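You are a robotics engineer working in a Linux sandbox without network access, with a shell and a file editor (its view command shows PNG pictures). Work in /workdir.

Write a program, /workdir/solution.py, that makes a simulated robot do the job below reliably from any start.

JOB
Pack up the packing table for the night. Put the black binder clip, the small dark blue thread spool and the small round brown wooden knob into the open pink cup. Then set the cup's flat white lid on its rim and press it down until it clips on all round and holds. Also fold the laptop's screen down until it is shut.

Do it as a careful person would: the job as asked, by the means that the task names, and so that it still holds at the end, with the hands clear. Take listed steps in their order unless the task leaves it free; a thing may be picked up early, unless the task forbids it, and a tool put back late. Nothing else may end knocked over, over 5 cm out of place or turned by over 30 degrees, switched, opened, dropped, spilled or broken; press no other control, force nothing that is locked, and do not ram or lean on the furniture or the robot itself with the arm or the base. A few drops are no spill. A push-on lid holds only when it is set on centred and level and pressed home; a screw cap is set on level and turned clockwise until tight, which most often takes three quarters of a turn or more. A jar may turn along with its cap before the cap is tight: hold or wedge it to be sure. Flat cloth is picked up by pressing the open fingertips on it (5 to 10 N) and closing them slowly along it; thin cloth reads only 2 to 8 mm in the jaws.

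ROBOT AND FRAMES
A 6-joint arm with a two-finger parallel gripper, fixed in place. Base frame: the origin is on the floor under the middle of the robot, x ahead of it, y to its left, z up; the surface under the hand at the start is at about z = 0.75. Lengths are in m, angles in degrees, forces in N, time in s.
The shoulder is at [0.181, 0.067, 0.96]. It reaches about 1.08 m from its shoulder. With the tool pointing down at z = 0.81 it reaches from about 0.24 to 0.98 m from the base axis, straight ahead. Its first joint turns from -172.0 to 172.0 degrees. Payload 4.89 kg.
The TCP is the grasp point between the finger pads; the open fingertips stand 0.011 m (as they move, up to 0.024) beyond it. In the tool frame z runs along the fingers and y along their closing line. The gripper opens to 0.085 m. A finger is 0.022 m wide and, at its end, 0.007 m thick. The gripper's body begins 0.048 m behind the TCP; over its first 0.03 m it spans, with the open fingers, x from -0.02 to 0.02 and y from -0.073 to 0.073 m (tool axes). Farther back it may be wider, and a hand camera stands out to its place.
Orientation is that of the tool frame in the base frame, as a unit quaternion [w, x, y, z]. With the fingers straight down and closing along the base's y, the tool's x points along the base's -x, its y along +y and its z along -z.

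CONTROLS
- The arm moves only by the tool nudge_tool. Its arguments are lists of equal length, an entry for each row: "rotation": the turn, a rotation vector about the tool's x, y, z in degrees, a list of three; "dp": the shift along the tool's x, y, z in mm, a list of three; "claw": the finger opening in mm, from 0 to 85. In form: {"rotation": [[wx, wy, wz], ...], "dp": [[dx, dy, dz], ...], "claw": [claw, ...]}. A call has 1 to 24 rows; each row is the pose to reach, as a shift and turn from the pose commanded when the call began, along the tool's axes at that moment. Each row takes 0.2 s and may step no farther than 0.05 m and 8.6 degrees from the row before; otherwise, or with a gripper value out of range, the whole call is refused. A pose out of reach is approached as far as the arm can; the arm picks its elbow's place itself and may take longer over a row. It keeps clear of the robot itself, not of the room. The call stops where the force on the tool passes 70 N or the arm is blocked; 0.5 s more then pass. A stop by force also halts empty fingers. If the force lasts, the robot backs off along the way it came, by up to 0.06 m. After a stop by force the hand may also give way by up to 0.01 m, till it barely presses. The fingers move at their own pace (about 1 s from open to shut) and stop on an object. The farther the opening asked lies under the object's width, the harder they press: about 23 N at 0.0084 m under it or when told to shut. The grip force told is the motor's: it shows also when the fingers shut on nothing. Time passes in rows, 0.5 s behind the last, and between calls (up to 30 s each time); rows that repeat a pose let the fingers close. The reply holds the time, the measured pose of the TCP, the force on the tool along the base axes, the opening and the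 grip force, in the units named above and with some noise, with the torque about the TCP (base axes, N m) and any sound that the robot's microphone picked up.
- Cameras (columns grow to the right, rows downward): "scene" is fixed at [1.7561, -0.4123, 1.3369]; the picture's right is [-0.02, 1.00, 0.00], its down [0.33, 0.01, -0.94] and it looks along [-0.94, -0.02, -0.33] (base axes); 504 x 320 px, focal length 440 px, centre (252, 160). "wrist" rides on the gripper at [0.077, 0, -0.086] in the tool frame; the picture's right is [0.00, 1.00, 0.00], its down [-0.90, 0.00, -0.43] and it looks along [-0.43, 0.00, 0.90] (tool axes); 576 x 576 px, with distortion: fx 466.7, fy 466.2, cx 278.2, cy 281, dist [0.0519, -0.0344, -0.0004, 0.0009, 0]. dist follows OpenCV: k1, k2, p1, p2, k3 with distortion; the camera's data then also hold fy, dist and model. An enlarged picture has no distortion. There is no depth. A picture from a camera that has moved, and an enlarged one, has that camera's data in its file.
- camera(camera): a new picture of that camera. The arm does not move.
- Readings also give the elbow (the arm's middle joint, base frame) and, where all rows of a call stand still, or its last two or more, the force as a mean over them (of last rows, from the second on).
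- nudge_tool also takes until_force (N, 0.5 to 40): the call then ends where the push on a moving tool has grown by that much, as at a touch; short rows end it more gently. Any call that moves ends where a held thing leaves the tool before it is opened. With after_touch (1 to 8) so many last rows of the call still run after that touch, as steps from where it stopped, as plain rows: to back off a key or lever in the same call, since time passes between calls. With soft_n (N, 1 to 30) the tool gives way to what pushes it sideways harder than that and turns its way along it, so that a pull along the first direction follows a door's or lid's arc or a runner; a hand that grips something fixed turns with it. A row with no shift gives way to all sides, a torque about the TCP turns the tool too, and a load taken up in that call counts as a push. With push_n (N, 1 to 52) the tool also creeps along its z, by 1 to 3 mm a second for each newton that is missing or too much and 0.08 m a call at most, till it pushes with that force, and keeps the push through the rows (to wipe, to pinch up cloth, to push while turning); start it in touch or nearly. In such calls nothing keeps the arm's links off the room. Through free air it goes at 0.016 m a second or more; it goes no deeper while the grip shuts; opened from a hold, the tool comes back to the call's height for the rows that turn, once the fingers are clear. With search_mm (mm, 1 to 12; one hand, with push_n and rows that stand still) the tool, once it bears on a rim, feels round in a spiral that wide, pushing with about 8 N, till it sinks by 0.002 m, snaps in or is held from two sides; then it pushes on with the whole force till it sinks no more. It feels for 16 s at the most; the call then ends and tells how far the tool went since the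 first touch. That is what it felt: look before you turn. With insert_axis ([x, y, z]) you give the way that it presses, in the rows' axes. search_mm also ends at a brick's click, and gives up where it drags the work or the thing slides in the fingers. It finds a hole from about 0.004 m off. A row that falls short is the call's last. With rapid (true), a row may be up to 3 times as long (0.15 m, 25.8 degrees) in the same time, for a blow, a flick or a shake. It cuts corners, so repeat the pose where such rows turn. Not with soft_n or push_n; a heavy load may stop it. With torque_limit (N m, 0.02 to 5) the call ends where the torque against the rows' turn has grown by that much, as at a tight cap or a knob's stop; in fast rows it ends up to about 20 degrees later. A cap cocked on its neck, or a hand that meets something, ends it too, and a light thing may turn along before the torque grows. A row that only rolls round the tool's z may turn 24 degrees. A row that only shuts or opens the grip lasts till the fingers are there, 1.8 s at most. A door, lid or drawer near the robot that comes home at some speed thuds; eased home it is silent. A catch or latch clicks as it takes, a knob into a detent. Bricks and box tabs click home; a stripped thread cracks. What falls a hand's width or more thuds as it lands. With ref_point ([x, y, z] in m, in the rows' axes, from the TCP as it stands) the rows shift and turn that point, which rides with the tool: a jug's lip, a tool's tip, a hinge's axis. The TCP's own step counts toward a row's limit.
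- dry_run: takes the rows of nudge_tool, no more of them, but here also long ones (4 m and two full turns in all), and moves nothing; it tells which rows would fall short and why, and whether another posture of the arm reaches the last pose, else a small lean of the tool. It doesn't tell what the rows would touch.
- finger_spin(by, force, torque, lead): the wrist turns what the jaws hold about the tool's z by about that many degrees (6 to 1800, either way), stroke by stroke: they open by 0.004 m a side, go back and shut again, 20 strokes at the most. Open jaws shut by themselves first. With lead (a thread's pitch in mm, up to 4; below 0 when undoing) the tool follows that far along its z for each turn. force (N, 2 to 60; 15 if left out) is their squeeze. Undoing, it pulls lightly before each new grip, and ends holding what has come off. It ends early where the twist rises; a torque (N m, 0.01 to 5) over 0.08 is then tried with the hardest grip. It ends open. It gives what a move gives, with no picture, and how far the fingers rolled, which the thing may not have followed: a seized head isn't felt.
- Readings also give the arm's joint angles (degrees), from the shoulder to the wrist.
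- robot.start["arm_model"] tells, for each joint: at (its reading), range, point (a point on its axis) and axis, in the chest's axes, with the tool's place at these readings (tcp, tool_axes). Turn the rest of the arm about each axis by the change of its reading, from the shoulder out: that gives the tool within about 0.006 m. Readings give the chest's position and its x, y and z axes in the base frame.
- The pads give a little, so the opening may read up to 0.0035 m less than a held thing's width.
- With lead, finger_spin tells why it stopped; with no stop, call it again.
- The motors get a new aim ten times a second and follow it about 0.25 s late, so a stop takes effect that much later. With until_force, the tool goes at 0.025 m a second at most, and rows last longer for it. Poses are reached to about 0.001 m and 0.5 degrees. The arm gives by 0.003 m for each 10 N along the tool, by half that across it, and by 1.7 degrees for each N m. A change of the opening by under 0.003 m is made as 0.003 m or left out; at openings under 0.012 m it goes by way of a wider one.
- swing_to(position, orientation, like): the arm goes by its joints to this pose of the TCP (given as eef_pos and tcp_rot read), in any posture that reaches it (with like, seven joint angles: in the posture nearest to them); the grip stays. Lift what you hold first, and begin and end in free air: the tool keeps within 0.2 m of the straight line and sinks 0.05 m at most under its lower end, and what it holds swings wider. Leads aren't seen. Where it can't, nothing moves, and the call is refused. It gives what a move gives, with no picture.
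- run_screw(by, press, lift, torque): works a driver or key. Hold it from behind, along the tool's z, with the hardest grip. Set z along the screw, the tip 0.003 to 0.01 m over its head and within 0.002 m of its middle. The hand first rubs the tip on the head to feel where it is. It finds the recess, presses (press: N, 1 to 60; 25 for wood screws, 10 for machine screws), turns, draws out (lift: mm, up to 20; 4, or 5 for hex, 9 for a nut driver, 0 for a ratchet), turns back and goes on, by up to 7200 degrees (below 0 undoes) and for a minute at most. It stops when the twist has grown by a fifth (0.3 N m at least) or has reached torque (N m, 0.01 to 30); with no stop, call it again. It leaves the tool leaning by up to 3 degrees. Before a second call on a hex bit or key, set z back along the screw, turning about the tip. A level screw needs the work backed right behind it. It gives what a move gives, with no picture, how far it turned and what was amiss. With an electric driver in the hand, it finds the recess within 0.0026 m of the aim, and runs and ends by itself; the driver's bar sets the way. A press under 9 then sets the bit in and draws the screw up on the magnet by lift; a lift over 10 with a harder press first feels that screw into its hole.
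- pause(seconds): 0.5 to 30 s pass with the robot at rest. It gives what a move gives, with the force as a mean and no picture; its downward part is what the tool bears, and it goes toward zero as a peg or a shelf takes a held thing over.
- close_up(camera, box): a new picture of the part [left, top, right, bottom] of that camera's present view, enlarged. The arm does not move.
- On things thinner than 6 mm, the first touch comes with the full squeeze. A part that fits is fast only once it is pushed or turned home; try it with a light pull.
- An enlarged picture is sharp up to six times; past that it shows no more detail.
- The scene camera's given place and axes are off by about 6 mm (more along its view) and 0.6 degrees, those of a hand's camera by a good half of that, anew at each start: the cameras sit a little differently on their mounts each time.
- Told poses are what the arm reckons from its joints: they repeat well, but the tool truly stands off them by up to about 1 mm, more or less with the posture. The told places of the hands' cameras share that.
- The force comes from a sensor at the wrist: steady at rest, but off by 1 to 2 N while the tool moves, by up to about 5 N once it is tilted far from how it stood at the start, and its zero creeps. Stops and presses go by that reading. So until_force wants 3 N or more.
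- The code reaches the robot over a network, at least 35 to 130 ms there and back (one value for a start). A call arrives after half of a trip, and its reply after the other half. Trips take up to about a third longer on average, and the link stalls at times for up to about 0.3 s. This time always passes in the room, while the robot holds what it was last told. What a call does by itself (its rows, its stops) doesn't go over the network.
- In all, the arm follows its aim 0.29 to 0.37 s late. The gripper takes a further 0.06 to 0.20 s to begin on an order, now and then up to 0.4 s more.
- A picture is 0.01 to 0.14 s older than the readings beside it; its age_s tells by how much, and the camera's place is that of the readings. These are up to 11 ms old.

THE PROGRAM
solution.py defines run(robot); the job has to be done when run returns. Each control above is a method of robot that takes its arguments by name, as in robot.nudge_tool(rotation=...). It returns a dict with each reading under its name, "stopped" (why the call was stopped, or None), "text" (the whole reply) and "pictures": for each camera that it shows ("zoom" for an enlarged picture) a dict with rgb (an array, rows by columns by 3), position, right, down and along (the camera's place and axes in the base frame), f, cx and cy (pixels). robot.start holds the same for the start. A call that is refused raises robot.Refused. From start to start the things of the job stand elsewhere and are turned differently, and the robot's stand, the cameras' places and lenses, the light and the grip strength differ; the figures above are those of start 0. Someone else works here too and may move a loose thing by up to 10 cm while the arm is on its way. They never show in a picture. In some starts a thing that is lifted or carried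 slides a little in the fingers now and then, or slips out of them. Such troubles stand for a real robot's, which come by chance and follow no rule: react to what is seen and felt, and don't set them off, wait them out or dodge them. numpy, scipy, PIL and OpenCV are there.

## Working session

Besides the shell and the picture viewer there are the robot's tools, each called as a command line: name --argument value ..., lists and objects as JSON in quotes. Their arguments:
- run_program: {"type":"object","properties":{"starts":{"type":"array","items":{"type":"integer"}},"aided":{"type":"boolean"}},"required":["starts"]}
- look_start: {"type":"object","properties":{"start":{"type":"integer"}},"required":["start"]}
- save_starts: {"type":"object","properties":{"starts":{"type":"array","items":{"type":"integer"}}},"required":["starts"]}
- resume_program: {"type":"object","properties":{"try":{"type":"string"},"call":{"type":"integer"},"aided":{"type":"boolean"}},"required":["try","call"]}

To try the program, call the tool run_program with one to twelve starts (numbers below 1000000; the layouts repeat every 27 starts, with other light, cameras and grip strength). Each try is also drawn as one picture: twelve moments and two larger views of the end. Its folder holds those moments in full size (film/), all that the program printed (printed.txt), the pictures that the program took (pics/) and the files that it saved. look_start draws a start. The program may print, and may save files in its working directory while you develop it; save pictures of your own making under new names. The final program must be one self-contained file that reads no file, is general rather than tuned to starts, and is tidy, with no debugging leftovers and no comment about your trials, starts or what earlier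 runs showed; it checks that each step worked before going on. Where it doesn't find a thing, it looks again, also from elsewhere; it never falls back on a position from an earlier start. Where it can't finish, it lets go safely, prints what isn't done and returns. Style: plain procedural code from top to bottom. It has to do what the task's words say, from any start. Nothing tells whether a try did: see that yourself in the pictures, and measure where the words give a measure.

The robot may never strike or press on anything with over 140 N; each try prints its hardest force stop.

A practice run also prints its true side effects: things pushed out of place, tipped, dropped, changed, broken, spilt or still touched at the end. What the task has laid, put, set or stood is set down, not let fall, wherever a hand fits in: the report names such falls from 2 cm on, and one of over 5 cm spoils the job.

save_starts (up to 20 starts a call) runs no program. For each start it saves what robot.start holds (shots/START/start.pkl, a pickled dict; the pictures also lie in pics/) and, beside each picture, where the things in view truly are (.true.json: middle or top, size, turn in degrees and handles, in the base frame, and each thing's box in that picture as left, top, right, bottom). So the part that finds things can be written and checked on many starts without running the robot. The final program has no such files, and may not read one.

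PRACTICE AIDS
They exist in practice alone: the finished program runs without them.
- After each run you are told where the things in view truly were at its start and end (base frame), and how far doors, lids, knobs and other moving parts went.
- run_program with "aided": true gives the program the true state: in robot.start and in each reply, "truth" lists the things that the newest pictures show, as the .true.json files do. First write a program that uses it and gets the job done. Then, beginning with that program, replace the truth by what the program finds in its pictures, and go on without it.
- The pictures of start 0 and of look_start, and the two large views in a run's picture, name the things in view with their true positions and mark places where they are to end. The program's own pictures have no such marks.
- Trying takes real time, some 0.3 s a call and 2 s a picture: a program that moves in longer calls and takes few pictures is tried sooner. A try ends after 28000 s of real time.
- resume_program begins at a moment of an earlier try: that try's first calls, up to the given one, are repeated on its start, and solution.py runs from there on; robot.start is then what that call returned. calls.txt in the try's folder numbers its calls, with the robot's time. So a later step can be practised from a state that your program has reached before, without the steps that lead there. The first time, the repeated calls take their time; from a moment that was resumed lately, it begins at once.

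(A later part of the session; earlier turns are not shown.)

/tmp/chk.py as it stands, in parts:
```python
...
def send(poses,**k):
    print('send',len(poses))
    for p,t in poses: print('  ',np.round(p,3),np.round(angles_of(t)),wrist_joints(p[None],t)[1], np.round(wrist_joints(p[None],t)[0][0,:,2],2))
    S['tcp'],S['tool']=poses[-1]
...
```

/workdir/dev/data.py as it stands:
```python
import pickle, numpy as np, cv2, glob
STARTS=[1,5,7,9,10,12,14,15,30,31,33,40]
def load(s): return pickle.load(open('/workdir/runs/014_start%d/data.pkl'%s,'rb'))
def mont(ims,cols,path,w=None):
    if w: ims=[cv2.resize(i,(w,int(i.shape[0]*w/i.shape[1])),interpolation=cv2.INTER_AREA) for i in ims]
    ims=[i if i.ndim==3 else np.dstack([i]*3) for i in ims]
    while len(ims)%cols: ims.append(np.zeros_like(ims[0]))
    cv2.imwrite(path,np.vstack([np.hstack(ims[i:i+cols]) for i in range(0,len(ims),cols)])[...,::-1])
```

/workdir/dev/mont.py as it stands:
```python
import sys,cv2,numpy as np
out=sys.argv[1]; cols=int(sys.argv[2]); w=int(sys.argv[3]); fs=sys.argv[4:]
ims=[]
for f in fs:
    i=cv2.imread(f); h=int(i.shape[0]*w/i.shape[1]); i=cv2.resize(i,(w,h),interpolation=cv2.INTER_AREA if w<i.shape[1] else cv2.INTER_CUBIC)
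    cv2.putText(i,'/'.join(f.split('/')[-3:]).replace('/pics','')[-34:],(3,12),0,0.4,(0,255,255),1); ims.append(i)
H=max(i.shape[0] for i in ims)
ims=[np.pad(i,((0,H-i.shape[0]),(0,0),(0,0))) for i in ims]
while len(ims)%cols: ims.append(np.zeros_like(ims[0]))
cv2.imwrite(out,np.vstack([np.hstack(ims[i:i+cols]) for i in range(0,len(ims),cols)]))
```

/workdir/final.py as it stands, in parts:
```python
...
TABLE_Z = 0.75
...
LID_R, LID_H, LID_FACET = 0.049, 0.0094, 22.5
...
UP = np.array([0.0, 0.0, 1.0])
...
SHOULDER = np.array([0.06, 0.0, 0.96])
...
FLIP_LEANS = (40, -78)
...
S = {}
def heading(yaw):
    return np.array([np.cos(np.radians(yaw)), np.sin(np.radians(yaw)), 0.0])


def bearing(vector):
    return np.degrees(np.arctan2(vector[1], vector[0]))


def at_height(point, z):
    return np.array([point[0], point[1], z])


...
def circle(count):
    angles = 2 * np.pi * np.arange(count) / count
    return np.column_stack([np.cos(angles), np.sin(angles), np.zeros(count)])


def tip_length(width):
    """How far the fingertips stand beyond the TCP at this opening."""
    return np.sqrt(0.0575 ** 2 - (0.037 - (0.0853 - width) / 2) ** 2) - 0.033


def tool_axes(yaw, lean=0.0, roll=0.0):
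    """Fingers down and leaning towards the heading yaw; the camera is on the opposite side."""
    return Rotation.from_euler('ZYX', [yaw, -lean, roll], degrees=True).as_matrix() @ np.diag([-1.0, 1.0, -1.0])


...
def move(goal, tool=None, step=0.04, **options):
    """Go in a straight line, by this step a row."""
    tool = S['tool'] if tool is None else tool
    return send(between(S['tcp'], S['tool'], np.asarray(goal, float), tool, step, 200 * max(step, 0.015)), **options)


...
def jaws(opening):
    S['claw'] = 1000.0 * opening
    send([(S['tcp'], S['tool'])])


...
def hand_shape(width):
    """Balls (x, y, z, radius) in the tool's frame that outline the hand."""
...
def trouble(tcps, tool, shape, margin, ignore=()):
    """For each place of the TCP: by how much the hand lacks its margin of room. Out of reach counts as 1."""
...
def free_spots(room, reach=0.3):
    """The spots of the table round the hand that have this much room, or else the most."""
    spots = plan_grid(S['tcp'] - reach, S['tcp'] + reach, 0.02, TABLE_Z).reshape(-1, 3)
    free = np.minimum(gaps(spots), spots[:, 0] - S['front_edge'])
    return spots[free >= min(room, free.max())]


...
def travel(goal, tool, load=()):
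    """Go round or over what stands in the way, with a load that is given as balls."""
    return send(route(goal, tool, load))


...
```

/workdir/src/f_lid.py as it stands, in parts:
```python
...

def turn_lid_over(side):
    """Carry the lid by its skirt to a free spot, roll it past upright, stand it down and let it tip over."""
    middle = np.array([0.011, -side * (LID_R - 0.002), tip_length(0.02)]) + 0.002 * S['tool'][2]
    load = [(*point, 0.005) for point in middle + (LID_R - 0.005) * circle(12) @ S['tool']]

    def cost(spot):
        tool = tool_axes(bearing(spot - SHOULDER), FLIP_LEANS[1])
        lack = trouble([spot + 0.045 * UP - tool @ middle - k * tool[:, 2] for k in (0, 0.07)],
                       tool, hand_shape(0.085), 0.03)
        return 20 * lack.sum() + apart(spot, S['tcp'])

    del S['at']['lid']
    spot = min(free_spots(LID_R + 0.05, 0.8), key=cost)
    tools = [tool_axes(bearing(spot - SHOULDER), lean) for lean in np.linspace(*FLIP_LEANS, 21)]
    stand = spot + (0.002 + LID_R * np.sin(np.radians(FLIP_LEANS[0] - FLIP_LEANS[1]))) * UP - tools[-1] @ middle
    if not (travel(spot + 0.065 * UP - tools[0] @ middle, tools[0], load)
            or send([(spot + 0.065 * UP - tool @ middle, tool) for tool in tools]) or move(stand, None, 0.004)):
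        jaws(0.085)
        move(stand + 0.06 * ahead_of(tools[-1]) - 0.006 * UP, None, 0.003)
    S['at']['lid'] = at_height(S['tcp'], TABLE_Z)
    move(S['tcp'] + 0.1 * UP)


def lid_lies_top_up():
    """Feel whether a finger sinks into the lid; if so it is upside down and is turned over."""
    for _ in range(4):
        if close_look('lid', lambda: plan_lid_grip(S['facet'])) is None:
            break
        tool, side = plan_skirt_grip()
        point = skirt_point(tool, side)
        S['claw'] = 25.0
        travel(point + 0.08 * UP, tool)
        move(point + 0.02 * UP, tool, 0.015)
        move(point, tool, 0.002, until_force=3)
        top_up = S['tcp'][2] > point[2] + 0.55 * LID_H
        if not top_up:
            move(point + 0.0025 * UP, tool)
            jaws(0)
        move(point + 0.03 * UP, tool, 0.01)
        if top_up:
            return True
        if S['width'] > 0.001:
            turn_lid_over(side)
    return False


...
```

```bash
cd /workdir && cat src/g_laptop.py src/z_run.py dev/dbg.py dev/build.sh dev/x_flip.py
```

```text
# -------------------------------------------------------------- the laptop

def on_screen(angle, radius, along):
    """The point of the screen's plane that lies this far from the hinge and this far left of its middle."""
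    yaw = S['laptop'][2]
    return at_height(S['laptop'], HINGE_Z) + along * heading(yaw + 90) + radius * screen_way(yaw, angle)


def fork_pose(angle, radius, depth, slant):
    """The open fingers astride the screen's left edge, the upper one behind it, their line at this slant to it."""
    back, inward = screen_way(S['laptop'][2], angle + 90), heading(S['laptop'][2] - 90)
    tool = np.column_stack([back, np.cross(inward, back), inward])
    tool = tool @ Rotation.from_euler('XZ', [-FORK_DIP, slant], degrees=True).as_matrix()
    return on_screen(angle, radius, LAPTOP_W / 2) + depth * tool[:, 2], tool


def swing_screen():
    """Turn the screen most of the way down. Returns whether its hinge was felt all the way.

    A push on the upright screen would slide the whole laptop, so the fingers turn it like a spanner.
    """
    angle, radius, side = S['laptop'][3], FORK_RADIUS, heading(S['laptop'][2] + 90)
    beside, tool = fork_pose(angle, radius, -0.05, FORK_LOOSE)
    S['claw'] = 85.0
    if travel(beside + 0.13 * UP, tool) or move(beside, tool):
        return False
    engaged = not move(*fork_pose(angle, radius, FORK_DEPTH, FORK_LOOSE), 0.01, until_force=3.5)
    if engaged:
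        send([fork_pose(angle, radius, FORK_DEPTH, slant) for slant in (32, 25, 25, 25)])
    free_force, free_torque = S['force'], S['torque']
    while engaged and angle > LOW_ANGLE:
        arc = np.linspace(angle, max(angle - 7.2, LOW_ANGLE), 4)
        stopped = send([fork_pose(a, radius, FORK_DEPTH, FORK_TIGHT) for a in arc])
        angle, way, force = arc[-1], screen_way(S['laptop'][2], arc[-1]), S['force'] - free_force
        engaged = not stopped and (S['torque'] - free_torque + np.cross(radius * way, force)) @ side < -0.3
        # A light push towards the hinge keeps the base on the table.
        radius += np.clip(0.00015 * (force @ way - 6), -0.005, 0.005)
    S['laptop'][3] = angle
    move(*fork_pose(angle, radius, FORK_DEPTH, FORK_LOOSE), 0.01)
    move(*fork_pose(angle, radius, -0.03, FORK_LOOSE), 0.02)
    move(S['tcp'] + 0.13 * UP)
    return engaged


def push_screen():
    """Push the screen's back down with the shut fingers. Returns whether it is felt to lie on the keys."""
    tool, first = tool_axes(S['laptop'][2], 15), S['laptop'][3] + 15
    corner = tool @ [0.011, 0, tip_length(0)]
    S['claw'] = 0.0
    travel(on_screen(first, 0.2, 0.03) - corner, tool)
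    send([(on_screen(a, 0.17 + 0.03 * a / first, 0.03) - corner, tool) for a in np.arange(first - 3, 7, -3)])
    shut = False
    for _ in range(3):
        touched = move(on_screen(-3, 0.17, 0.03) - corner, tool, 0.001, until_force=15)
        shut = bool(touched) and (S['tcp'] + corner)[2] < HINGE_Z + 0.007
        if shut or S['force'][2] > 35:
            break
    move(S['tcp'] + 0.15 * UP)
    return shut


def find_laptop():
    """Look for the open laptop from above its keys. Returns whether it is seen."""
    x, y, z, yaw, lean = STATIONS[2]
    for dx, dy in ((0, 0), (0.04, 0.08), (0.02, -0.08), (-0.06, 0)):
        laptop = laptop_in(look_from(x + dx, y + dy, z, yaw, lean))
        if laptop is not None:
            S['laptop'] = laptop
            return True
    return False


def shut_laptop():
    """Returns whether the laptop is shut."""
    for _ in range(3):
        if not find_laptop() and (S['laptop'] is None or S['laptop'][3] > 85):
            return False
        if (S['laptop'][3] <= LOW_ANGLE or swing_screen()) and push_screen():
            S['laptop'][3] = 0
            return True
    return False


# ------------------------------------------------------------------ the job

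def clear_hand():
    """Set down whatever the fingers still hold and lift them clear."""
    if holding_lid() or S['claw'] == 0 and S['width'] > 0.02:
        put_down([(0, 0, 0.026, 0.016)])
    jaws(max(S['claw'] / 1000, 0.045))
    move(at_height(S['tcp'], max(S['tcp'][2], TABLE_Z + 0.2)))


def run(robot):
    S.clear()
    S.update(robot=robot, claw=85.0, mount=np.zeros(8), at={}, fallen=set(), laptop=None,
             room=np.ones((1, 1)), handles_ahead=1, facet=LID_FACET / 2)
    note(robot.start)
    S['camera_place'] = S['tool'].T @ (np.array(robot.start['pictures']['wrist']['position']) - S['tcp'])
    done = dict.fromkeys(('clip in the cup', 'spool in the cup', 'knob in the cup', 'lid on', 'laptop shut'), False)
    try:
        survey()
        for name in ('clip', 'spool', 'knob'):
            done[name + ' in the cup'] = pack(name)
        if sum(done.values()) == 3:
            done['lid on'] = close_cup()
        clear_hand()
        done['laptop shut'] = shut_laptop()
    except robot.Refused as refusal:
        print('The robot refused a move:', refusal)
    try:
        clear_hand()
    except robot.Refused as refusal:
        print('The hand could not be taken clear:', refusal)
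    left = [step for step in done if not done[step]]
    print('Not done: ' + ', '.join(left) if left else 'The table is packed up.')


# ---- debug wrapper (development only)
import pickle, time as _time
_N={'clip':'binder clip','spool':'thread spool','knob':'drawer knob','cup':'dessert cup','lid':'lid'}
_D={'views':[],'T':{},'t':0}
class _Spy:
    def __init__(s,r): s._r=r; s.start=r.start; s.Refused=r.Refused; s.n=0
    def __getattr__(s,k):
        f=getattr(s._r,k)
        def g(**kw):
            r=f(**kw); s.n+=1; _D['t']=r.get('time',_D['t'])
            if k=='camera':
                _D['T'].update({t['name']:t for t in r.get('truth') or []})
                _D['views'].append(dict(tag=_D.get('tag'),n=s.n,pic=r['pictures'][kw['camera']],p=S['tcp'],R=S['tool'],w=S['width'],truth=r.get('truth') or [],mount=S['mount'],place=S['camera_place'],at=dict(S['at']),cast=S.get('cast'),held=S.get('lid_held')))
            else:
                h=[l for l in r['text'].split('\n') if l.startswith('heard')]
                if h or (r['stopped'] and ('until_force' not in kw or 'asked' not in r['stopped'] or _D.get('tag') in ('pick','release_in_cup','pick_lid','swing_screen'))):
                    print('  !',s.n,_D.get('tag'),(r['stopped'] or '')[:40],h or '',np.round(r['eef_pos'],4).tolist(),'w',r['width'])
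            return r
        return g
def _tr(n):
    t=_D['T'].get(_N[n]); return t and np.array(t['centre'])
def _wrap(name,after=None):
    f=globals().get(name)
    if f is None: return
    def g(*a,**k):
        old=_D.get('tag'); _D['tag']=name; _D['arg']=a
        try: r=f(*a,**k)
        finally: _D['tag']=old
        if after: after(a,r)
        return r
    globals()[name]=g
def _ang():
    return np.round(Rotation.from_matrix(S['tool']@np.diag([-1.,1,-1])).as_euler('ZYX',degrees=True)*[1,-1,1]).astype(int).tolist()
def _say(tag): return lambda a,r: print(' ',S['robot'].n,tag,*[x for x in a if isinstance(x,str)],r if r is None or isinstance(r,(bool,np.bool_,float,str)) else 'ok',_ang(),'w',S['width'])
_wrap('survey',lambda a,r: print('found',*['%s:%s'%(n,'?' if _tr(n) is None else '%.0f'%(1000*apart(p,_tr(n)))) for n,p in S['at'].items()],S['laptop'] is not None))
_wrap('close_look')
for _n in ('search','put_down','lay_lid_flat'): _wrap(_n,_say(_n))
for _n in ('pick','release_in_cup','pick_lid','press_lid','nudge_lid','swing_screen'): _wrap(_n,_say(_n))
for _n in ('carry_to_cup','seat_lid','push_screen','close_cup'): _wrap(_n)
_run=run
def run(robot):
    t0=_time.process_time()
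    try: _run(_Spy(robot))
    finally:
        pickle.dump(_D['views'],open('data.pkl','wb')); print('t',_D['t'],'cpu %.0f'%(_time.process_time()-t0),'calls',S['robot'].n,'pics',len(_D['views']))
cd /workdir; cat src/*.py > final.py; if [ "$1" = final ]; then cp final.py solution.py; else cat final.py dev/dbg.py $1 > solution.py; fi; python -m pyflakes solution.py 2>/dev/null; python -c "import solution"
def _state(save=None):
    r=S['robot']._r.camera(camera='scene'); _D['T'].update({t['name']:t for t in r['truth']})
    if save: cv2.imwrite(save,r['pictures']['scene']['rgb'][...,::-1])
    r=S['robot']._r.camera(camera='wrist'); _D['T'].update({t['name']:t for t in r['truth']})
    L=_D['T']['lid']
    return L,'[%s t%d]'%(L['centre'],L['tilt'])
_wrap('turn_lid_over',lambda a,r: print('  turned',a,_ang(),np.round(S['tcp'],3),_state()[1]))
_wrap('lid_lies_top_up',_say('top_up'))
def _flip_down(spot,yaw):
    for k in range(4):
        L,txt=_state(); S['at']['lid']=at_height(L['centre'],TABLE_Z)
        S['claw']=85.0; travel(*plan_lid_grip(L['yaw']+11.25))
        if pick_lid(): break
    if not holding_lid(): print('no lid'); return False
    S['at'].pop('lid'); tool=tool_axes(yaw,8)
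    travel(at_height(spot,0.87),tool,[(0,0,0,0.01)])
    tool=tool_axes(yaw,-80); move(at_height(spot,0.87),tool,0.02)
    move(at_height(spot,0.838),tool,0.004); move(S['tcp']+0.035*heading(yaw)-0.012*UP,tool,0.003)
    jaws(0.085); move(S['tcp']+0.06*heading(yaw)+0.01*UP,tool,0.005); move(S['tcp']+0.1*UP)
    look_from(*(spot-0.03*heading(yaw))[:2],1.05,yaw,0); L,txt=_state(); print('made',txt)
    S['at']['lid']=at_height(L['centre'],TABLE_Z)
    return L['tilt']>170
def _run(robot):
    S.clear()
    S.update(robot=robot, claw=85.0, mount=np.zeros(8), at={}, fallen=set(), laptop=None, room=np.ones((1, 1)), handles_ahead=1,facet=LID_FACET/2)
    note(robot.start)
    S['camera_place'] = S['tool'].T @ (np.array(robot.start['pictures']['wrist']['position']) - S['tcp'])
    survey(); close_look('cup',above_seat)
    for k in range(3):
        spots=free_spots(0.09,0.8); spots=spots[(spots[:,1]>-0.5)&(spots[:,0]<0.42)]
        spot=spots[np.argmin(np.linalg.norm(spots-[0.33,-0.45,0.75],axis=1))]
        if _flip_down(spot,-75):
            lid_lies_top_up(); print('now',_state()[1])
```

```bash
cd /workdir && cat /tmp/chk.py; cat dev/off.py dev/t30.py; ls; ls -d */046* 2>/dev/null; cat $(ls -d */046_start6)/printed.txt | tail -40
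```

```text
import sys; sys.path.insert(0,'/workdir/dev')
from off import *
from t30 import restore
V=restore('046_start6'); v=[v for v in V if v['tag']=='close_look'][1]; print(v['n']); S['at']=dict(v['at']); S['at']['lid']=np.array([0.418,-0.511,0.75])
tool,side=plan_skirt_grip(); print(angles_of(tool),side)
S.update(tcp=skirt_point(tool,side)+0.03*UP,tool=tool,width=0.003,claw=0)
def send(poses,**k):
    print('send',len(poses))
    for p,t in poses: print('  ',np.round(p,3),np.round(angles_of(t)),wrist_joints(p[None],t)[1], np.round(wrist_joints(p[None],t)[0][0,:,2],2))
    S['tcp'],S['tool']=poses[-1]
np.set_printoptions(precision=3)
turn_lid_over(side)
import sys, time; sys.path.insert(0,'/workdir/dev')
from data import *
for f in sorted(glob.glob('/workdir/src/*.py')): exec(compile(open(f).read(),f,'exec'))
np.set_printoptions(precision=2,suppress=True,linewidth=200)
CLIP_PROFILE=((-0.010,0),(-0.008,0.016),(0.005,0.0125),(0.010,0.002))
def tip_length(w): return np.sqrt(0.0575**2-(0.037-(0.0853-w)/2)**2)-0.033
NAMES={'clip':'binder clip','spool':'thread spool','knob':'drawer knob','cup':'dessert cup','lid':'lid'}
def views_of(s,cal=False):
    d=load(s); S.clear(); S['fallen']=set(); S['front_edge']=0; S['laptop']=None; S['camera_place']=np.array([.077,0,-.086]); S['mount']=np.zeros(8) if cal else pickle.load(open('/workdir/dev/mounts8.pkl','rb'))[s]
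    V=[make_view(x['pic'],x['p'],x['R'],x['w']) for x in d]
    T={}
    for x in d:
        for t in x['truth']: T.setdefault(t['name'],t)
    for x,v in zip(d,V):
        T=dict(T,**{t['name']:t for t in x['truth']}); v['T']=T; v['rgb']=x['pic']['rgb']; v['tag']=x['tag']
    return V
def true_pos(v,n):
    t=v['T'][NAMES[n]]; c=np.array(t['centre'])
    if n=='clip': c=c-0.015*heading(t['yaw']+90)
    return c
def run_views(name):
    d=pickle.load(open(glob.glob('/workdir/runs/%s/**/data.pkl'%name,recursive=True)[0],'rb'))
    S.clear(); S.update(front_edge=0,camera_place=d[-1]['place'],mount=d[-1]['mount'],fallen=set(),laptop=None,room=np.ones((1,1))); V=[]; T={}
    for x in d:
        v=make_view(x['pic'],x['p'],x['R'],x['w']); T=dict(T,**{t['name']:t for t in x['truth']})
        v.update(T=T,rgb=x['pic']['rgb'],tag=x['tag'],n=x['n'],p=x['p'],R=x['R'],w=x['w'],at=x['at'],held=x.get('held')); V.append(v)
    return V
def lab(v,im=None):
    im=(v['rgb'] if im is None else im).copy(); cv2.putText(im,'%d %s'%(v['n'],v['tag']),(5,25),0,0.8,(255,255,0),2); return im
from off import *
def restore(run):
    V=run_views(run); S['front_edge']=front_edge(V[:8]); S['laptop']=laptop_in(V[2]); S['at']=dict(V[8]['at']); map_table(V[:8]); return V
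if __name__=='__main__':
  for run in sys.argv[1:]:
    V=restore(run)
    for v in V:
        if v['tag']!='close_cup': continue
        S['at']=dict(v['at']); lid=lid_on_rim(v)
        if lid is None or np.hypot(*lid[3:])<0.026: continue
        axes = lid_axes(lid); offset = at_height(lid, TABLE_Z) - S['at']['cup']
        low = heading(bearing(offset + 0.1 * axes[:, 2])); edge = lid[:3] + axes @ (LID_R * low + 0.004 * UP)
        length = max(offset @ low, 0.0015) + 0.005
        tool = fingertip_tool(np.array([edge + 0.025 * low, edge - length * low]))
        c=np.array(v['T']['dessert cup']['centre']); d=v['T']['lid']['centre']-c
        print(run,v['n'],'true',np.round(1000*d[:2]),'%.0f'%bearing(d),'est',np.round(1000*offset[:2]),'low %.0f'%bearing(low),'len %.0f'%(1000*length),'edge z %.4f'%edge[2],'yaw %.0f lean %.0f'%(bearing(-tool[:,0]),lean_of(tool)))
dev
final.py
m.png
m0.png
m1.png
mw.png
pics
runs
shots
show.py
solution.py
src
start0
runs/046_start6
  28 search clip True [-90, 0, 0] w 0.0851
found clip:14 spool:3 knob:2 cup:1 lid:2 True
  42 pick_lid True [-56, 8, 0] w 0.0848
made [[0.418, -0.511, 0.755] t180]
  turned (-1,) [10, 40, 0] [0.547 0.036 0.884] [[0.489, 0.073, 0.755] t180]
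  turned (-1,) [9, 40, 0] [0.548 0.03  0.885] [[0.484, 0.068, 0.755] t180]
  turned (1,) [-8, 40, 0] [ 0.466 -0.003  1.005] [[0.47, -0.038, 0.755] t180]
  112 search lid True [0, 0, 0] w 0.0851
  turned (1,) [-10, 40, 0] [ 0.473 -0.013  0.983] [[0.458, -0.051, 0.755] t180]
  129 top_up False [-10, 40, 0] w 0.0851
now [[0.458, -0.051, 0.755] t180]
  141 pick_lid False [-110, 8, 0] w 0.0772
  155 pick_lid False [-108, 8, 0] w 0.0772
  169 pick_lid False [-42, 8, 0] w 0.0772
  183 pick_lid False [-42, 8, 0] w 0.0772
no lid
  197 pick_lid False [-42, 8, 0] w 0.0772
  211 pick_lid False [-42, 8, 0] w 0.0772
  225 pick_lid False [-42, 8, 1] w 0.0772
  237 pick_lid False [-42, 8, 0] w 0.0772
no lid
t 371.0 cpu 22 calls 237 pics 19
```

```bash
cd /workdir && sed -n 55,125p runs/046_start6/calls.txt | cut -c1-220; sed -i 's/^np.set_printoptions(precision=3)/import off; off.send=send; np.set_printoptions(precision=3)/' /tmp/chk.py; python /tmp/chk.py | tail -80
```

```text
55 95.2 s camera
56 95.3 s camera
57 97.9 s nudge_tool
58 98.8 s nudge_tool
59 98.8 s camera
60 101.3 s nudge_tool
61 103.0 s nudge_tool
62 105.7 s nudge_tool
63 106.6 s nudge_tool
64 108.1 s nudge_tool
65 109.3 s nudge_tool
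66 115.6 s nudge_tool
67 117.8 s nudge_tool
68 118.7 s nudge_tool
69 121.9 s nudge_tool
70 123.8 s nudge_tool
71 128.7 s nudge_tool
72 129.9 s nudge_tool
73 130.0 s camera
74 130.0 s camera
75 134.2 s nudge_tool
76 135.0 s nudge_tool
77 135.1 s camera
78 137.6 s nudge_tool
79 138.5 s nudge_tool
80 138.6 s camera
81 142.9 s nudge_tool
82 144.6 s nudge_tool
83 147.3 s nudge_tool
84 148.3 s nudge_tool
85 149.7 s nudge_tool
86 151.0 s nudge_tool
87 153.4 s nudge_tool
88 154.3 s nudge_tool
89 157.6 s nudge_tool
90 159.4 s nudge_tool
91 164.2 s nudge_tool
92 165.5 s nudge_tool
93 165.6 s camera
94 165.6 s camera
95 169.8 s nudge_tool
96 170.6 s nudge_tool
97 170.7 s camera
98 172.8 s nudge_tool
99 173.6 s nudge_tool
100 173.7 s camera
101 178.6 s nudge_tool
102 180.0 s nudge_tool
103 182.9 s nudge_tool
104 183.8 s nudge_tool
105 185.2 s nudge_tool
106 186.5 s nudge_tool
107 190.0 s nudge_tool
108 190.9 s nudge_tool
109 191.9 s nudge_tool
110 192.8 s nudge_tool
111 194.6 s nudge_tool
112 195.7 s nudge_tool
113 196.5 s nudge_tool
114 197.8 s nudge_tool
115 197.8 s camera
116 197.9 s camera
117 201.6 s nudge_tool
118 202.5 s nudge_tool
119 202.5 s camera
120 205.8 s nudge_tool
121 206.7 s nudge_tool
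122 206.8 s camera
123 209.5 s nudge_tool
124 210.4 s nudge_tool
125 210.4 s camera
   [ 0.409 -0.39   0.815] [-43.  40.   0.] [ True] [1.   0.94 0.94]
   [ 0.411 -0.371  0.817] [-40.  40.   0.] [ True] [1.   0.94 0.94]
   [ 0.413 -0.351  0.818] [-38.  40.   0.] [ True] [1.   0.95 0.95]
   [ 0.415 -0.331  0.819] [-36.  40.   0.] [ True] [1.   0.95 0.95]
   [ 0.417 -0.311  0.821] [-33.  40.   0.] [ True] [1.01 0.95 0.95]
   [ 0.42  -0.292  0.822] [-31.  40.   0.] [ True] [1.01 0.95 0.95]
   [ 0.427 -0.272  0.819] [-28.  40.   0.] [ True] [1.   0.95 0.95]
   [ 0.439 -0.252  0.81 ] [-26.  40.   0.] [ True] [1.   0.94 0.94]
   [ 0.446 -0.233  0.811] [-23.  40.   0.] [ True] [1.   0.94 0.94]
   [ 0.453 -0.213  0.828] [-21.  40.   0.] [ True] [1.01 0.96 0.96]
   [ 0.465 -0.193  0.844] [-18.  40.   0.] [ True] [1.03 0.97 0.97]
   [ 0.473 -0.173  0.85 ] [-16.  40.   0.] [ True] [1.04 0.98 0.98]
   [ 0.475 -0.154  0.852] [-14.  40.   0.] [ True] [1.04 0.98 0.98]
   [ 0.482 -0.134  0.848] [-11.  40.   0.] [ True] [1.03 0.98 0.98]
   [ 0.494 -0.114  0.84 ] [-9. 40.  0.] [ True] [1.02 0.97 0.97]
   [ 0.501 -0.095  0.836] [-6. 40.  0.] [ True] [1.02 0.97 0.97]
   [ 0.503 -0.075  0.837] [-4. 40.  0.] [ True] [1.02 0.97 0.97]
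   [ 0.505 -0.06   0.838] [-1. 40.  0.] [ True] [1.02 0.97 0.97]
   [ 0.505 -0.055  0.839] [-1. 40.  0.] [ True] [1.02 0.97 0.97]
   [ 0.5   -0.055  0.839] [-1. 40.  0.] [ True] [1.02 0.97 0.97]
   [ 0.485 -0.055  0.839] [-1. 40.  0.] [False] [1.02 0.97 0.97]
   [ 0.465 -0.055  0.839] [-1. 40.  0.] [False] [1.02 0.97 0.97]
   [ 0.445 -0.055  0.839] [-1. 40.  0.] [False] [1.02 0.97 0.97]
   [ 0.425 -0.055  0.839] [-1. 40.  0.] [False] [1.02 0.98 0.98]
send 21
   [ 0.425 -0.055  0.839] [-1. 40.  0.] [False] [1.02 0.98 0.98]
   [ 0.428 -0.055  0.839] [-1. 34.  0.] [False] [1.04 1.   1.  ]
   [ 0.43  -0.055  0.84 ] [-1. 28. -0.] [False] [1.05 1.02 1.02]
   [ 0.433 -0.055  0.84 ] [-1. 22.  0.] [ True] [1.06 1.03 1.03]
   [ 0.436 -0.055  0.84 ] [-1. 16.  0.] [ True] [1.07 1.05 1.05]
   [ 0.438 -0.055  0.839] [-1. 10.  0.] [ True] [1.08 1.06 1.06]
   [ 0.441 -0.055  0.839] [-1.  5.  0.] [ True] [1.08 1.07 1.07]
   [ 0.443 -0.055  0.838] [-1. -1.  0.] [ True] [1.08 1.08 1.08]
   [ 0.445 -0.056  0.836] [-1. -7.  0.] [ True] [1.08 1.09 1.09]
   [ 0.447 -0.056  0.835] [ -1. -13.   0.] [ True] [1.07 1.09 1.09]
   [ 0.449 -0.056  0.833] [ -1. -19.   0.] [ True] [1.06 1.09 1.09]
   [ 0.451 -0.056  0.832] [ -1. -25.  -0.] [ True] [1.05 1.09 1.09]
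   [ 0.453 -0.056  0.83 ] [ -1. -31.   0.] [ True] [1.04 1.09 1.09]
   [ 0.454 -0.056  0.827] [ -1. -37.   0.] [ True] [1.02 1.08 1.08]
   [ 0.455 -0.056  0.825] [ -1. -43.   0.] [ True] [1.   1.07 1.07]
   [ 0.456 -0.056  0.823] [ -1. -49.  -0.] [ True] [0.98 1.06 1.06]
   [ 0.457 -0.056  0.82 ] [ -1. -54.   0.] [ True] [0.96 1.04 1.04]
   [ 0.457 -0.056  0.818] [ -1. -60.   0.] [ True] [0.94 1.02 1.02]
   [ 0.457 -0.056  0.815] [ -1. -66.   0.] [ True] [0.91 1.   1.  ]
   [ 0.457 -0.056  0.813] [ -1. -72.   0.] [ True] [0.89 0.98 0.98]
   [ 0.457 -0.056  0.81 ] [ -1. -78.   0.] [ True] [0.86 0.96 0.96]
send 5
   [ 0.457 -0.056  0.806] [ -1. -78.  -0.] [ True] [0.86 0.95 0.95]
   [ 0.457 -0.056  0.802] [ -1. -78.  -0.] [ True] [0.85 0.95 0.95]
   [ 0.457 -0.056  0.798] [ -1. -78.  -0.] [ True] [0.85 0.95 0.95]
   [ 0.457 -0.056  0.794] [ -1. -78.  -0.] [ True] [0.84 0.94 0.94]
   [ 0.457 -0.056  0.791] [ -1. -78.  -0.] [ True] [0.84 0.94 0.94]
send 1
   [ 0.457 -0.056  0.791] [ -1. -78.  -0.] [ True] [0.84 0.94 0.94]
send 21
   [ 0.46  -0.056  0.79 ] [ -1. -78.  -0.] [ True] [0.84 0.94 0.94]
   [ 0.463 -0.056  0.79 ] [ -1. -78.  -0.] [ True] [0.84 0.94 0.94]
   [ 0.466 -0.056  0.79 ] [ -1. -78.  -0.] [ True] [0.84 0.94 0.94]
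   [ 0.468 -0.056  0.789] [ -1. -78.  -0.] [ True] [0.84 0.94 0.94]
   [ 0.471 -0.056  0.789] [ -1. -78.  -0.] [ True] [0.84 0.94 0.94]
   [ 0.474 -0.056  0.789] [ -1. -78.  -0.] [ True] [0.84 0.94 0.94]
   [ 0.477 -0.056  0.789] [ -1. -78.  -0.] [ True] [0.84 0.94 0.94]
   [ 0.48  -0.056  0.788] [ -1. -78.  -0.] [ True] [0.84 0.94 0.94]
   [ 0.483 -0.056  0.788] [ -1. -78.  -0.] [ True] [0.84 0.94 0.94]
   [ 0.486 -0.056  0.788] [ -1. -78.  -0.] [ True] [0.84 0.94 0.94]
   [ 0.488 -0.056  0.787] [ -1. -78.  -0.] [ True] [0.84 0.94 0.94]
   [ 0.491 -0.057  0.787] [ -1. -78.  -0.] [ True] [0.84 0.94 0.94]
   [ 0.494 -0.057  0.787] [ -1. -78.  -0.] [ True] [0.84 0.93 0.93]
   [ 0.497 -0.057  0.787] [ -1. -78.  -0.] [ True] [0.84 0.93 0.93]
   [ 0.5   -0.057  0.786] [ -1. -78.  -0.] [ True] [0.84 0.93 0.93]
   [ 0.503 -0.057  0.786] [ -1. -78.  -0.] [ True] [0.84 0.93 0.93]
   [ 0.506 -0.057  0.786] [ -1. -78.  -0.] [ True] [0.84 0.93 0.93]
   [ 0.508 -0.057  0.785] [ -1. -78.  -0.] [ True] [0.84 0.93 0.93]
   [ 0.511 -0.057  0.785] [ -1. -78.  -0.] [ True] [0.84 0.93 0.93]
   [ 0.514 -0.057  0.785] [ -1. -78.  -0.] [ True] [0.84 0.93 0.93]
   [ 0.517 -0.057  0.785] [ -1. -78.  -0.] [ True] [0.83 0.93 0.93]
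send 3
   [ 0.517 -0.057  0.818] [ -1. -78.   0.] [ True] [0.87 0.97 0.97]
   [ 0.517 -0.057  0.851] [ -1. -78.   0.] [ True] [0.9 1.  1. ]
   [ 0.517 -0.057  0.885] [ -1. -78.   0.] [ True] [0.93 1.03 1.03]
```

```bash
cd /workdir && python - <<'E'
import re
p='src/f_lid.py'; s=open(p).read()
a=s.index('def turn_lid_over'); b=s.index('def lid_lies_top_up')
new='''def plan_roll(middle):
    """The nearest free spot, and the yaw, at which the hand has room to roll the lid that it holds."""
    spots, best = free_spots(LID_R + 0.05, 0.7), (np.inf, None, None)
    for yaw in range(-120, 31, 15):
        tools = [tool_axes(yaw, lean) for lean in np.linspace(*FLIP_LEANS, 4)]
        askew = np.abs(bearing((spots - SHOULDER).T) - yaw)
        cost = np.linalg.norm(spots - S['tcp'], axis=1) + 0.002 * askew + 20 * (askew > 45)
        for tool, back in [(tool, 0) for tool in tools] + [(tools[-1], 0.08)]:
            cost += 20 * trouble(spots + 0.05 * UP - tool @ (middle + [0, 0, back]), tool, hand_shape(0.085), 0.03)
        best = min(best, (cost.min(), yaw, cost.argmin()))
    return spots[best[2]], best[1]


def turn_lid_over(side):
    """Carry the lid by its skirt to a free spot, roll it past upright, stand it down and let it tip over."""
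    middle = np.array([0.011, -side * (LID_R - 0.002), tip_length(0.02)]) + 0.002 * S['tool'][2]
    load = [(*point, 0.005) for point in middle + (LID_R - 0.005) * circle(12) @ S['tool']]
    del S['at']['lid']
    spot, yaw = plan_roll(middle)
    tools = [tool_axes(yaw, lean) for lean in np.linspace(*FLIP_LEANS, 21)]
    if not travel(spot + 0.065 * UP - tools[0] @ middle, tools[0], load):
        send([(spot + 0.065 * UP - tool @ middle, tool) for tool in tools])
    S['at']['lid'] = at_height(S['tcp'] + S['tool'] @ middle, TABLE_Z)
    lowest = min((S['tool'] @ point[:3])[2] for point in load) - 0.005
    if S['width'] > 0.001:
        move(at_height(S['tcp'], TABLE_Z + 0.001 - lowest), None, 0.004, until_force=5)
    jaws(0.085)
    move(S['tcp'] - 0.06 * heading(bearing(S['tool'][:, 2])), None, 0.003)
    move(S['tcp'] + 0.1 * UP)


'''
open(p,'w').write(s[:a]+new+s[b:])
E
python /tmp/chk.py | awk 'NR<6 || /send/ {print; getline; print}'; sh dev/build.sh dev/x_flip.py
```

```text
55
[-60.  40.   0.] -1
send 13
   [ 0.379 -0.523  0.806] [-60.  40.   0.] [ True] [0.99 0.93 0.93]
   [ 0.388 -0.509  0.809] [-61.  40.   0.] [ True] [0.99 0.93 0.93]
   [ 0.392 -0.489  0.812] [-63.  40.   0.] [ True] [1.   0.93 0.93]
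send 21
   [ 0.366 -0.313  0.839] [-75.  40.   0.] [ True] [1.02 0.96 0.96]
send 6
   [ 0.375 -0.344  0.807] [-75. -78.   0.] [ True] [0.86 0.95 0.95]
send 1
   [ 0.375 -0.344  0.79 ] [-75. -78.   0.] [ True] [0.84 0.94 0.94]
send 21
   [ 0.375 -0.347  0.79 ] [-75. -78.   0.] [ True] [0.84 0.94 0.94]
send 3
   [ 0.39  -0.402  0.823] [-75. -78.   0.] [ True] [0.87 0.97 0.97]
```

run_program --starts '[6,3,9]' --aided true

```text
start 6: the program ran to its end; ended at 231 s after 182 calls; force stops 0; side effects: none; picture: runs/047_start6/film.png
truly, at the start (base frame, m): binder clip middle [0.342, 0.047, 0.758], turned -93.0 degrees; dessert cup middle [0.521, -0.749, 0.785], turned 19.0 degrees; thread spool middle [0.503, -0.094, 0.765], turned -170.0 degrees; drawer knob middle [0.405, -0.74, 0.762], turned 149.0 degrees; laptop lid middle [0.557, -0.387, 0.853], turned to 128.0 degrees (shut 0.0, open 135.0); laptop middle [0.73, -0.35, 0.757], turned 102.0 degrees
truly, at the end (base frame, m): 
truly, parts that move: laptop lid turns from 0 (shut) to 135 (open) degrees: 128 at the start, 128 to 128 on the way, 128 at the end
  28 search clip True [-90, 0, 0] w 0.0851
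found clip:15 spool:3 knob:1 cup:0 lid:1 True
  42 pick_lid True [-56, 8, 0] w 0.0851
made [[0.42, -0.63, 0.755] t0]
  66 pick_lid False [-56, 8, 0] w 0.0772
  80 pick_lid False [-52, 8, 0] w 0.0769
  94 pick_lid False [-52, 8, 0] w 0.0772
  108 pick_lid False [-52, 8, 0] w 0.0772
no lid
  122 pick_lid False [-52, 8, 0] w 0.0772
  134 pick_lid False [-52, 8, 0] w 0.0772
  148 pick_lid False [-52, 8, 0] w 0.0772
  162 pick_lid False [-52, 8, 0] w 0.0772
no lid
t 231.0 cpu 11 calls 162 pics 11

start 3: the program ran to its end; ended at 224 s after 144 calls; force stops 2, the hardest at 76 N; side effects: laptop was pushed out of place; picture: runs/047_start3/film.png
truly, at the start (base frame, m): binder clip middle [0.334, -0.012, 0.758], turned 109.0 degrees; dessert cup middle [0.554, -0.788, 0.785], turned 178.0 degrees; thread spool middle [0.451, -0.464, 0.765], turned -95.0 degrees; drawer knob middle [0.407, -0.875, 0.762], turned 166.0 degrees; laptop lid middle [0.557, -0.437, 0.853], turned to 128.0 degrees (shut 0.0, open 135.0)
truly, at the end (base frame, m): binder clip middle [0.334, -0.012, 0.758], turned 109.0 degrees; dessert cup middle [0.554, -0.788, 0.785], turned 178.0 degrees; thread spool middle [0.454, -0.466, 0.765], turned -99.0 degrees; drawer knob middle [0.407, -0.875, 0.762], turned 166.0 degrees; laptop lid middle [0.652, -0.496, 0.844], turned to 135.0 degrees (shut 0.0, open 135.0); lid middle [0.519, -0.324, 0.799], turned 9.0 degrees; swing tag middle [0.65, -0.14, 0.75], turned -85.0 degrees; swing tag middle [0.65, -0.078, 0.75], turned -91.0 degrees; laptop middle [0.811, -0.398, 0.757], turned 122.0 degrees; swing tag middle [0.65, -0.016, 0.75], turned -92.0 degrees; tag punch middle [0.885, -0.07, 0.779], turned -90.0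 degrees; stud dish middle [0.68, 0.11, 0.756], turned 180.0 degrees
truly, parts that move: laptop lid turns from 0 (shut) to 135 (open) degrees: 128 at the start, 128 to 135 on the way, 135 at the end; tag punch lever turns from 0 (shut) to 48 (open) degrees: -0 at the start, -0 to -0 on the way, -0 at the end
found clip:15 spool:1 knob:3 cup:3 lid:5 True
  37 pick_lid True [-56, 8, 0] w 0.0851
made [[0.398, -0.433, 0.755] t180]
  turned (-1,) [-89, -78, 1] [ 0.357 -0.446  0.889] [[0.409, -0.417, 0.755] t0]
  72 top_up True [-45, 40, 0] w 0.0249
now [[0.409, -0.418, 0.755] t0]
  82 pick_lid True [-38, 8, 0] w 0.0847
  ! 85 None stopped in row 13: the force on the tool  [0.3904, -0.265, 0.8605] w 0.0847
  ! 88 None stopped in row 17: the force on the tool  [0.4098, -0.3342, 0.8664] w 0.0851
made [[0.519, -0.324, 0.799] t90]
  ! 95 pick_lid stopped in row 3: the force on the tool   [0.5518, -0.2955, 0.785] w 0.0851
  100 pick_lid False [-137, 9, 2] w 0.0772
  ! 103 pick_lid stopped in row 2: the force on the tool   [0.5515, -0.2952, 0.7848] w 0.0851
  108 pick_lid False [-137, 8, 2] w 0.0772
  ! 111 pick_lid stopped in row 2: the force on the tool   [0.5517, -0.2957, 0.7849] w 0.0851
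  116 pick_lid False [-137, 8, 2] w 0.0772
  ! 119 pick_lid stopped in row 2: the force on the tool   [0.5517, -0.2952, 0.7851] w 0.0851
  124 pick_lid False [-137, 8, 0] w 0.0772
no lid
t 224.0 cpu 14 calls 124 pics 14

start 9: the program ran to its end; ended at 388 s after 257 calls; force stops 0; side effects: none; picture: runs/047_start9/film.png
truly, at the start (base frame, m): binder clip middle [0.386, -0.005, 0.758], turned -20.0 degrees; dessert cup middle [0.544, -0.718, 0.785], turned -111.0 degrees; thread spool middle [0.485, -0.126, 0.765], turned -94.0 degrees; drawer knob middle [0.31, -0.677, 0.762], turned 135.0 degrees; laptop lid middle [0.557, -0.387, 0.853], turned to 128.0 degrees (shut 0.0, open 135.0); tape packet middle [-0.04, -0.8, 0.947], turned 172.0 degrees
truly, at the end (base frame, m): 
truly, parts that move: laptop lid turns from 0 (shut) to 135 (open) degrees: 128 at the start, 128 to 128 on the way, 128 at the end
found clip:13 spool:1 knob:1 cup:1 lid:1 True
  35 pick_lid True [-34, 8, 0] w 0.0851
made [[0.399, -0.499, 0.755] t180]
  turned (-1,) [-90, -78, 0] [ 0.352 -0.482  0.894] [[0.442, -0.414, 0.755] t180]
  ! 74 turn_lid_over stopped in row 12: the held thing left t  [0.3562, -0.4196, 0.8342] w 0.0
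  turned (-1,) [-90, -19, 0] [ 0.358 -0.479  0.934] [[0.403, -0.368, 0.755] t180]
  turned (-1,) [-90, -78, 0] [ 0.361 -0.482  0.889] [[0.418, -0.452, 0.757] t177]
  101 search lid True [-48, 0, 0] w 0.0851
  ! 112 turn_lid_over stopped in row 14: the held thing left t  [0.3562, -0.422, 0.8289] w 0.0
  turned (-1,) [-90, -33, 0] [ 0.357 -0.482  0.929] [[0.404, -0.358, 0.755] t180]
  115 top_up False [-90, -33, 0] w 0.0848
now [[0.404, -0.358, 0.755] t180]
  129 pick_lid False [-34, 8, 0] w 0.0769
  143 pick_lid False [-32, 8, 0] w 0.0769
  157 pick_lid False [-28, 8, 0] w 0.0769
  171 pick_lid False [-27, 8, 0] w 0.0769
no lid
  185 pick_lid False [-26, 8, 0] w 0.0772
  199 pick_lid False [-26, 8, -1] w 0.0772
  213 pick_lid False [-3, 8, 0] w 0.0772
  227 pick_lid False [15, 8, 0] w 0.0772
no lid
t 387.7 cpu 20 calls 227 pics 18
```

View /workdir/runs/047_start9/film.png

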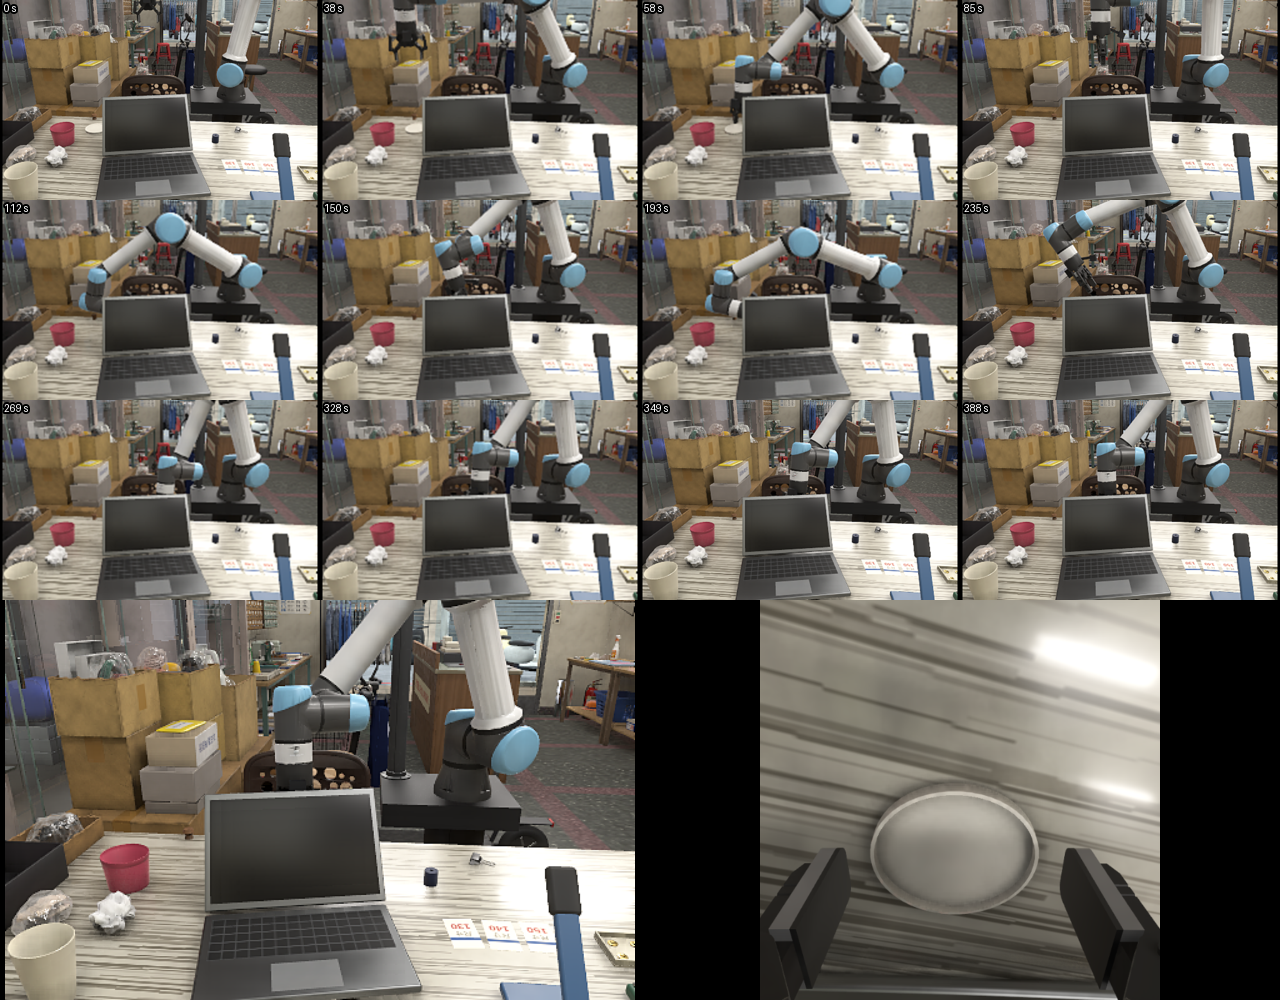

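```bash
cd /workdir && python dev/t50.py 4 1400 047_start6:$(python -c "
import pickle;d=pickle.load(open('runs/047_start6/data.pkl','rb'));print(','.join(str(v['n']) for v in d[-3:]))"); ls runs/047_start6/pics | tail -30; cat dev/t50.py
```

```text
071_wrist.json
071_wrist.png
089_scene.json
089_scene.png
090_wrist.json
090_wrist.png
107_scene.json
107_scene.png
108_wrist.json
108_wrist.png
125_scene.json
125_scene.png
126_wrist.json
126_wrist.png
142_scene.json
142_scene.png
143_wrist.json
143_wrist.png
159_scene.json
159_scene.png
160_wrist.json
160_wrist.png
174_scene.json
174_scene.png
175_wrist.json
175_wrist.png
191_scene.json
191_scene.png
192_wrist.json
192_wrist.png
"""montage of views: t50.py cols width run:n,n ..."""
from off import *
cols,w=int(sys.argv[1]),int(sys.argv[2]); ims=[]
for spec in sys.argv[3:]:
    run,ns=spec.split(':'); d=pickle.load(open(glob.glob('/workdir/runs/%s/data.pkl'%run)[0],'rb'))
    for x in d:
        if str(x['n']) in ns.split(','):
            im=cv2.resize(x['pic']['rgb'],(w,w),interpolation=cv2.INTER_AREA); cv2.putText(im,'%s %d %s'%(run,x['n'],x['tag']),(3,15),0,0.45,(255,255,0),1); ims.append(im)
while len(ims)%cols: ims.append(ims[0]*0)
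cv2.imwrite('/tmp/m.png',np.vstack([np.hstack(ims[i:i+cols]) for i in range(0,len(ims),cols)])[...,::-1])
```

```bash
cd /workdir && ls runs/047_start6/pics/*wrist.png | tail -12; python dev/mont.py /tmp/m.png 4 330 $(ls runs/047_start6/pics/*wrist.png | tail -11)
```

```text
runs/047_start6/pics/039_wrist.png
runs/047_start6/pics/041_wrist.png
runs/047_start6/pics/067_wrist.png
runs/047_start6/pics/069_wrist.png
runs/047_start6/pics/071_wrist.png
runs/047_start6/pics/090_wrist.png
runs/047_start6/pics/108_wrist.png
runs/047_start6/pics/126_wrist.png
runs/047_start6/pics/143_wrist.png
runs/047_start6/pics/160_wrist.png
runs/047_start6/pics/175_wrist.png
runs/047_start6/pics/192_wrist.png
```

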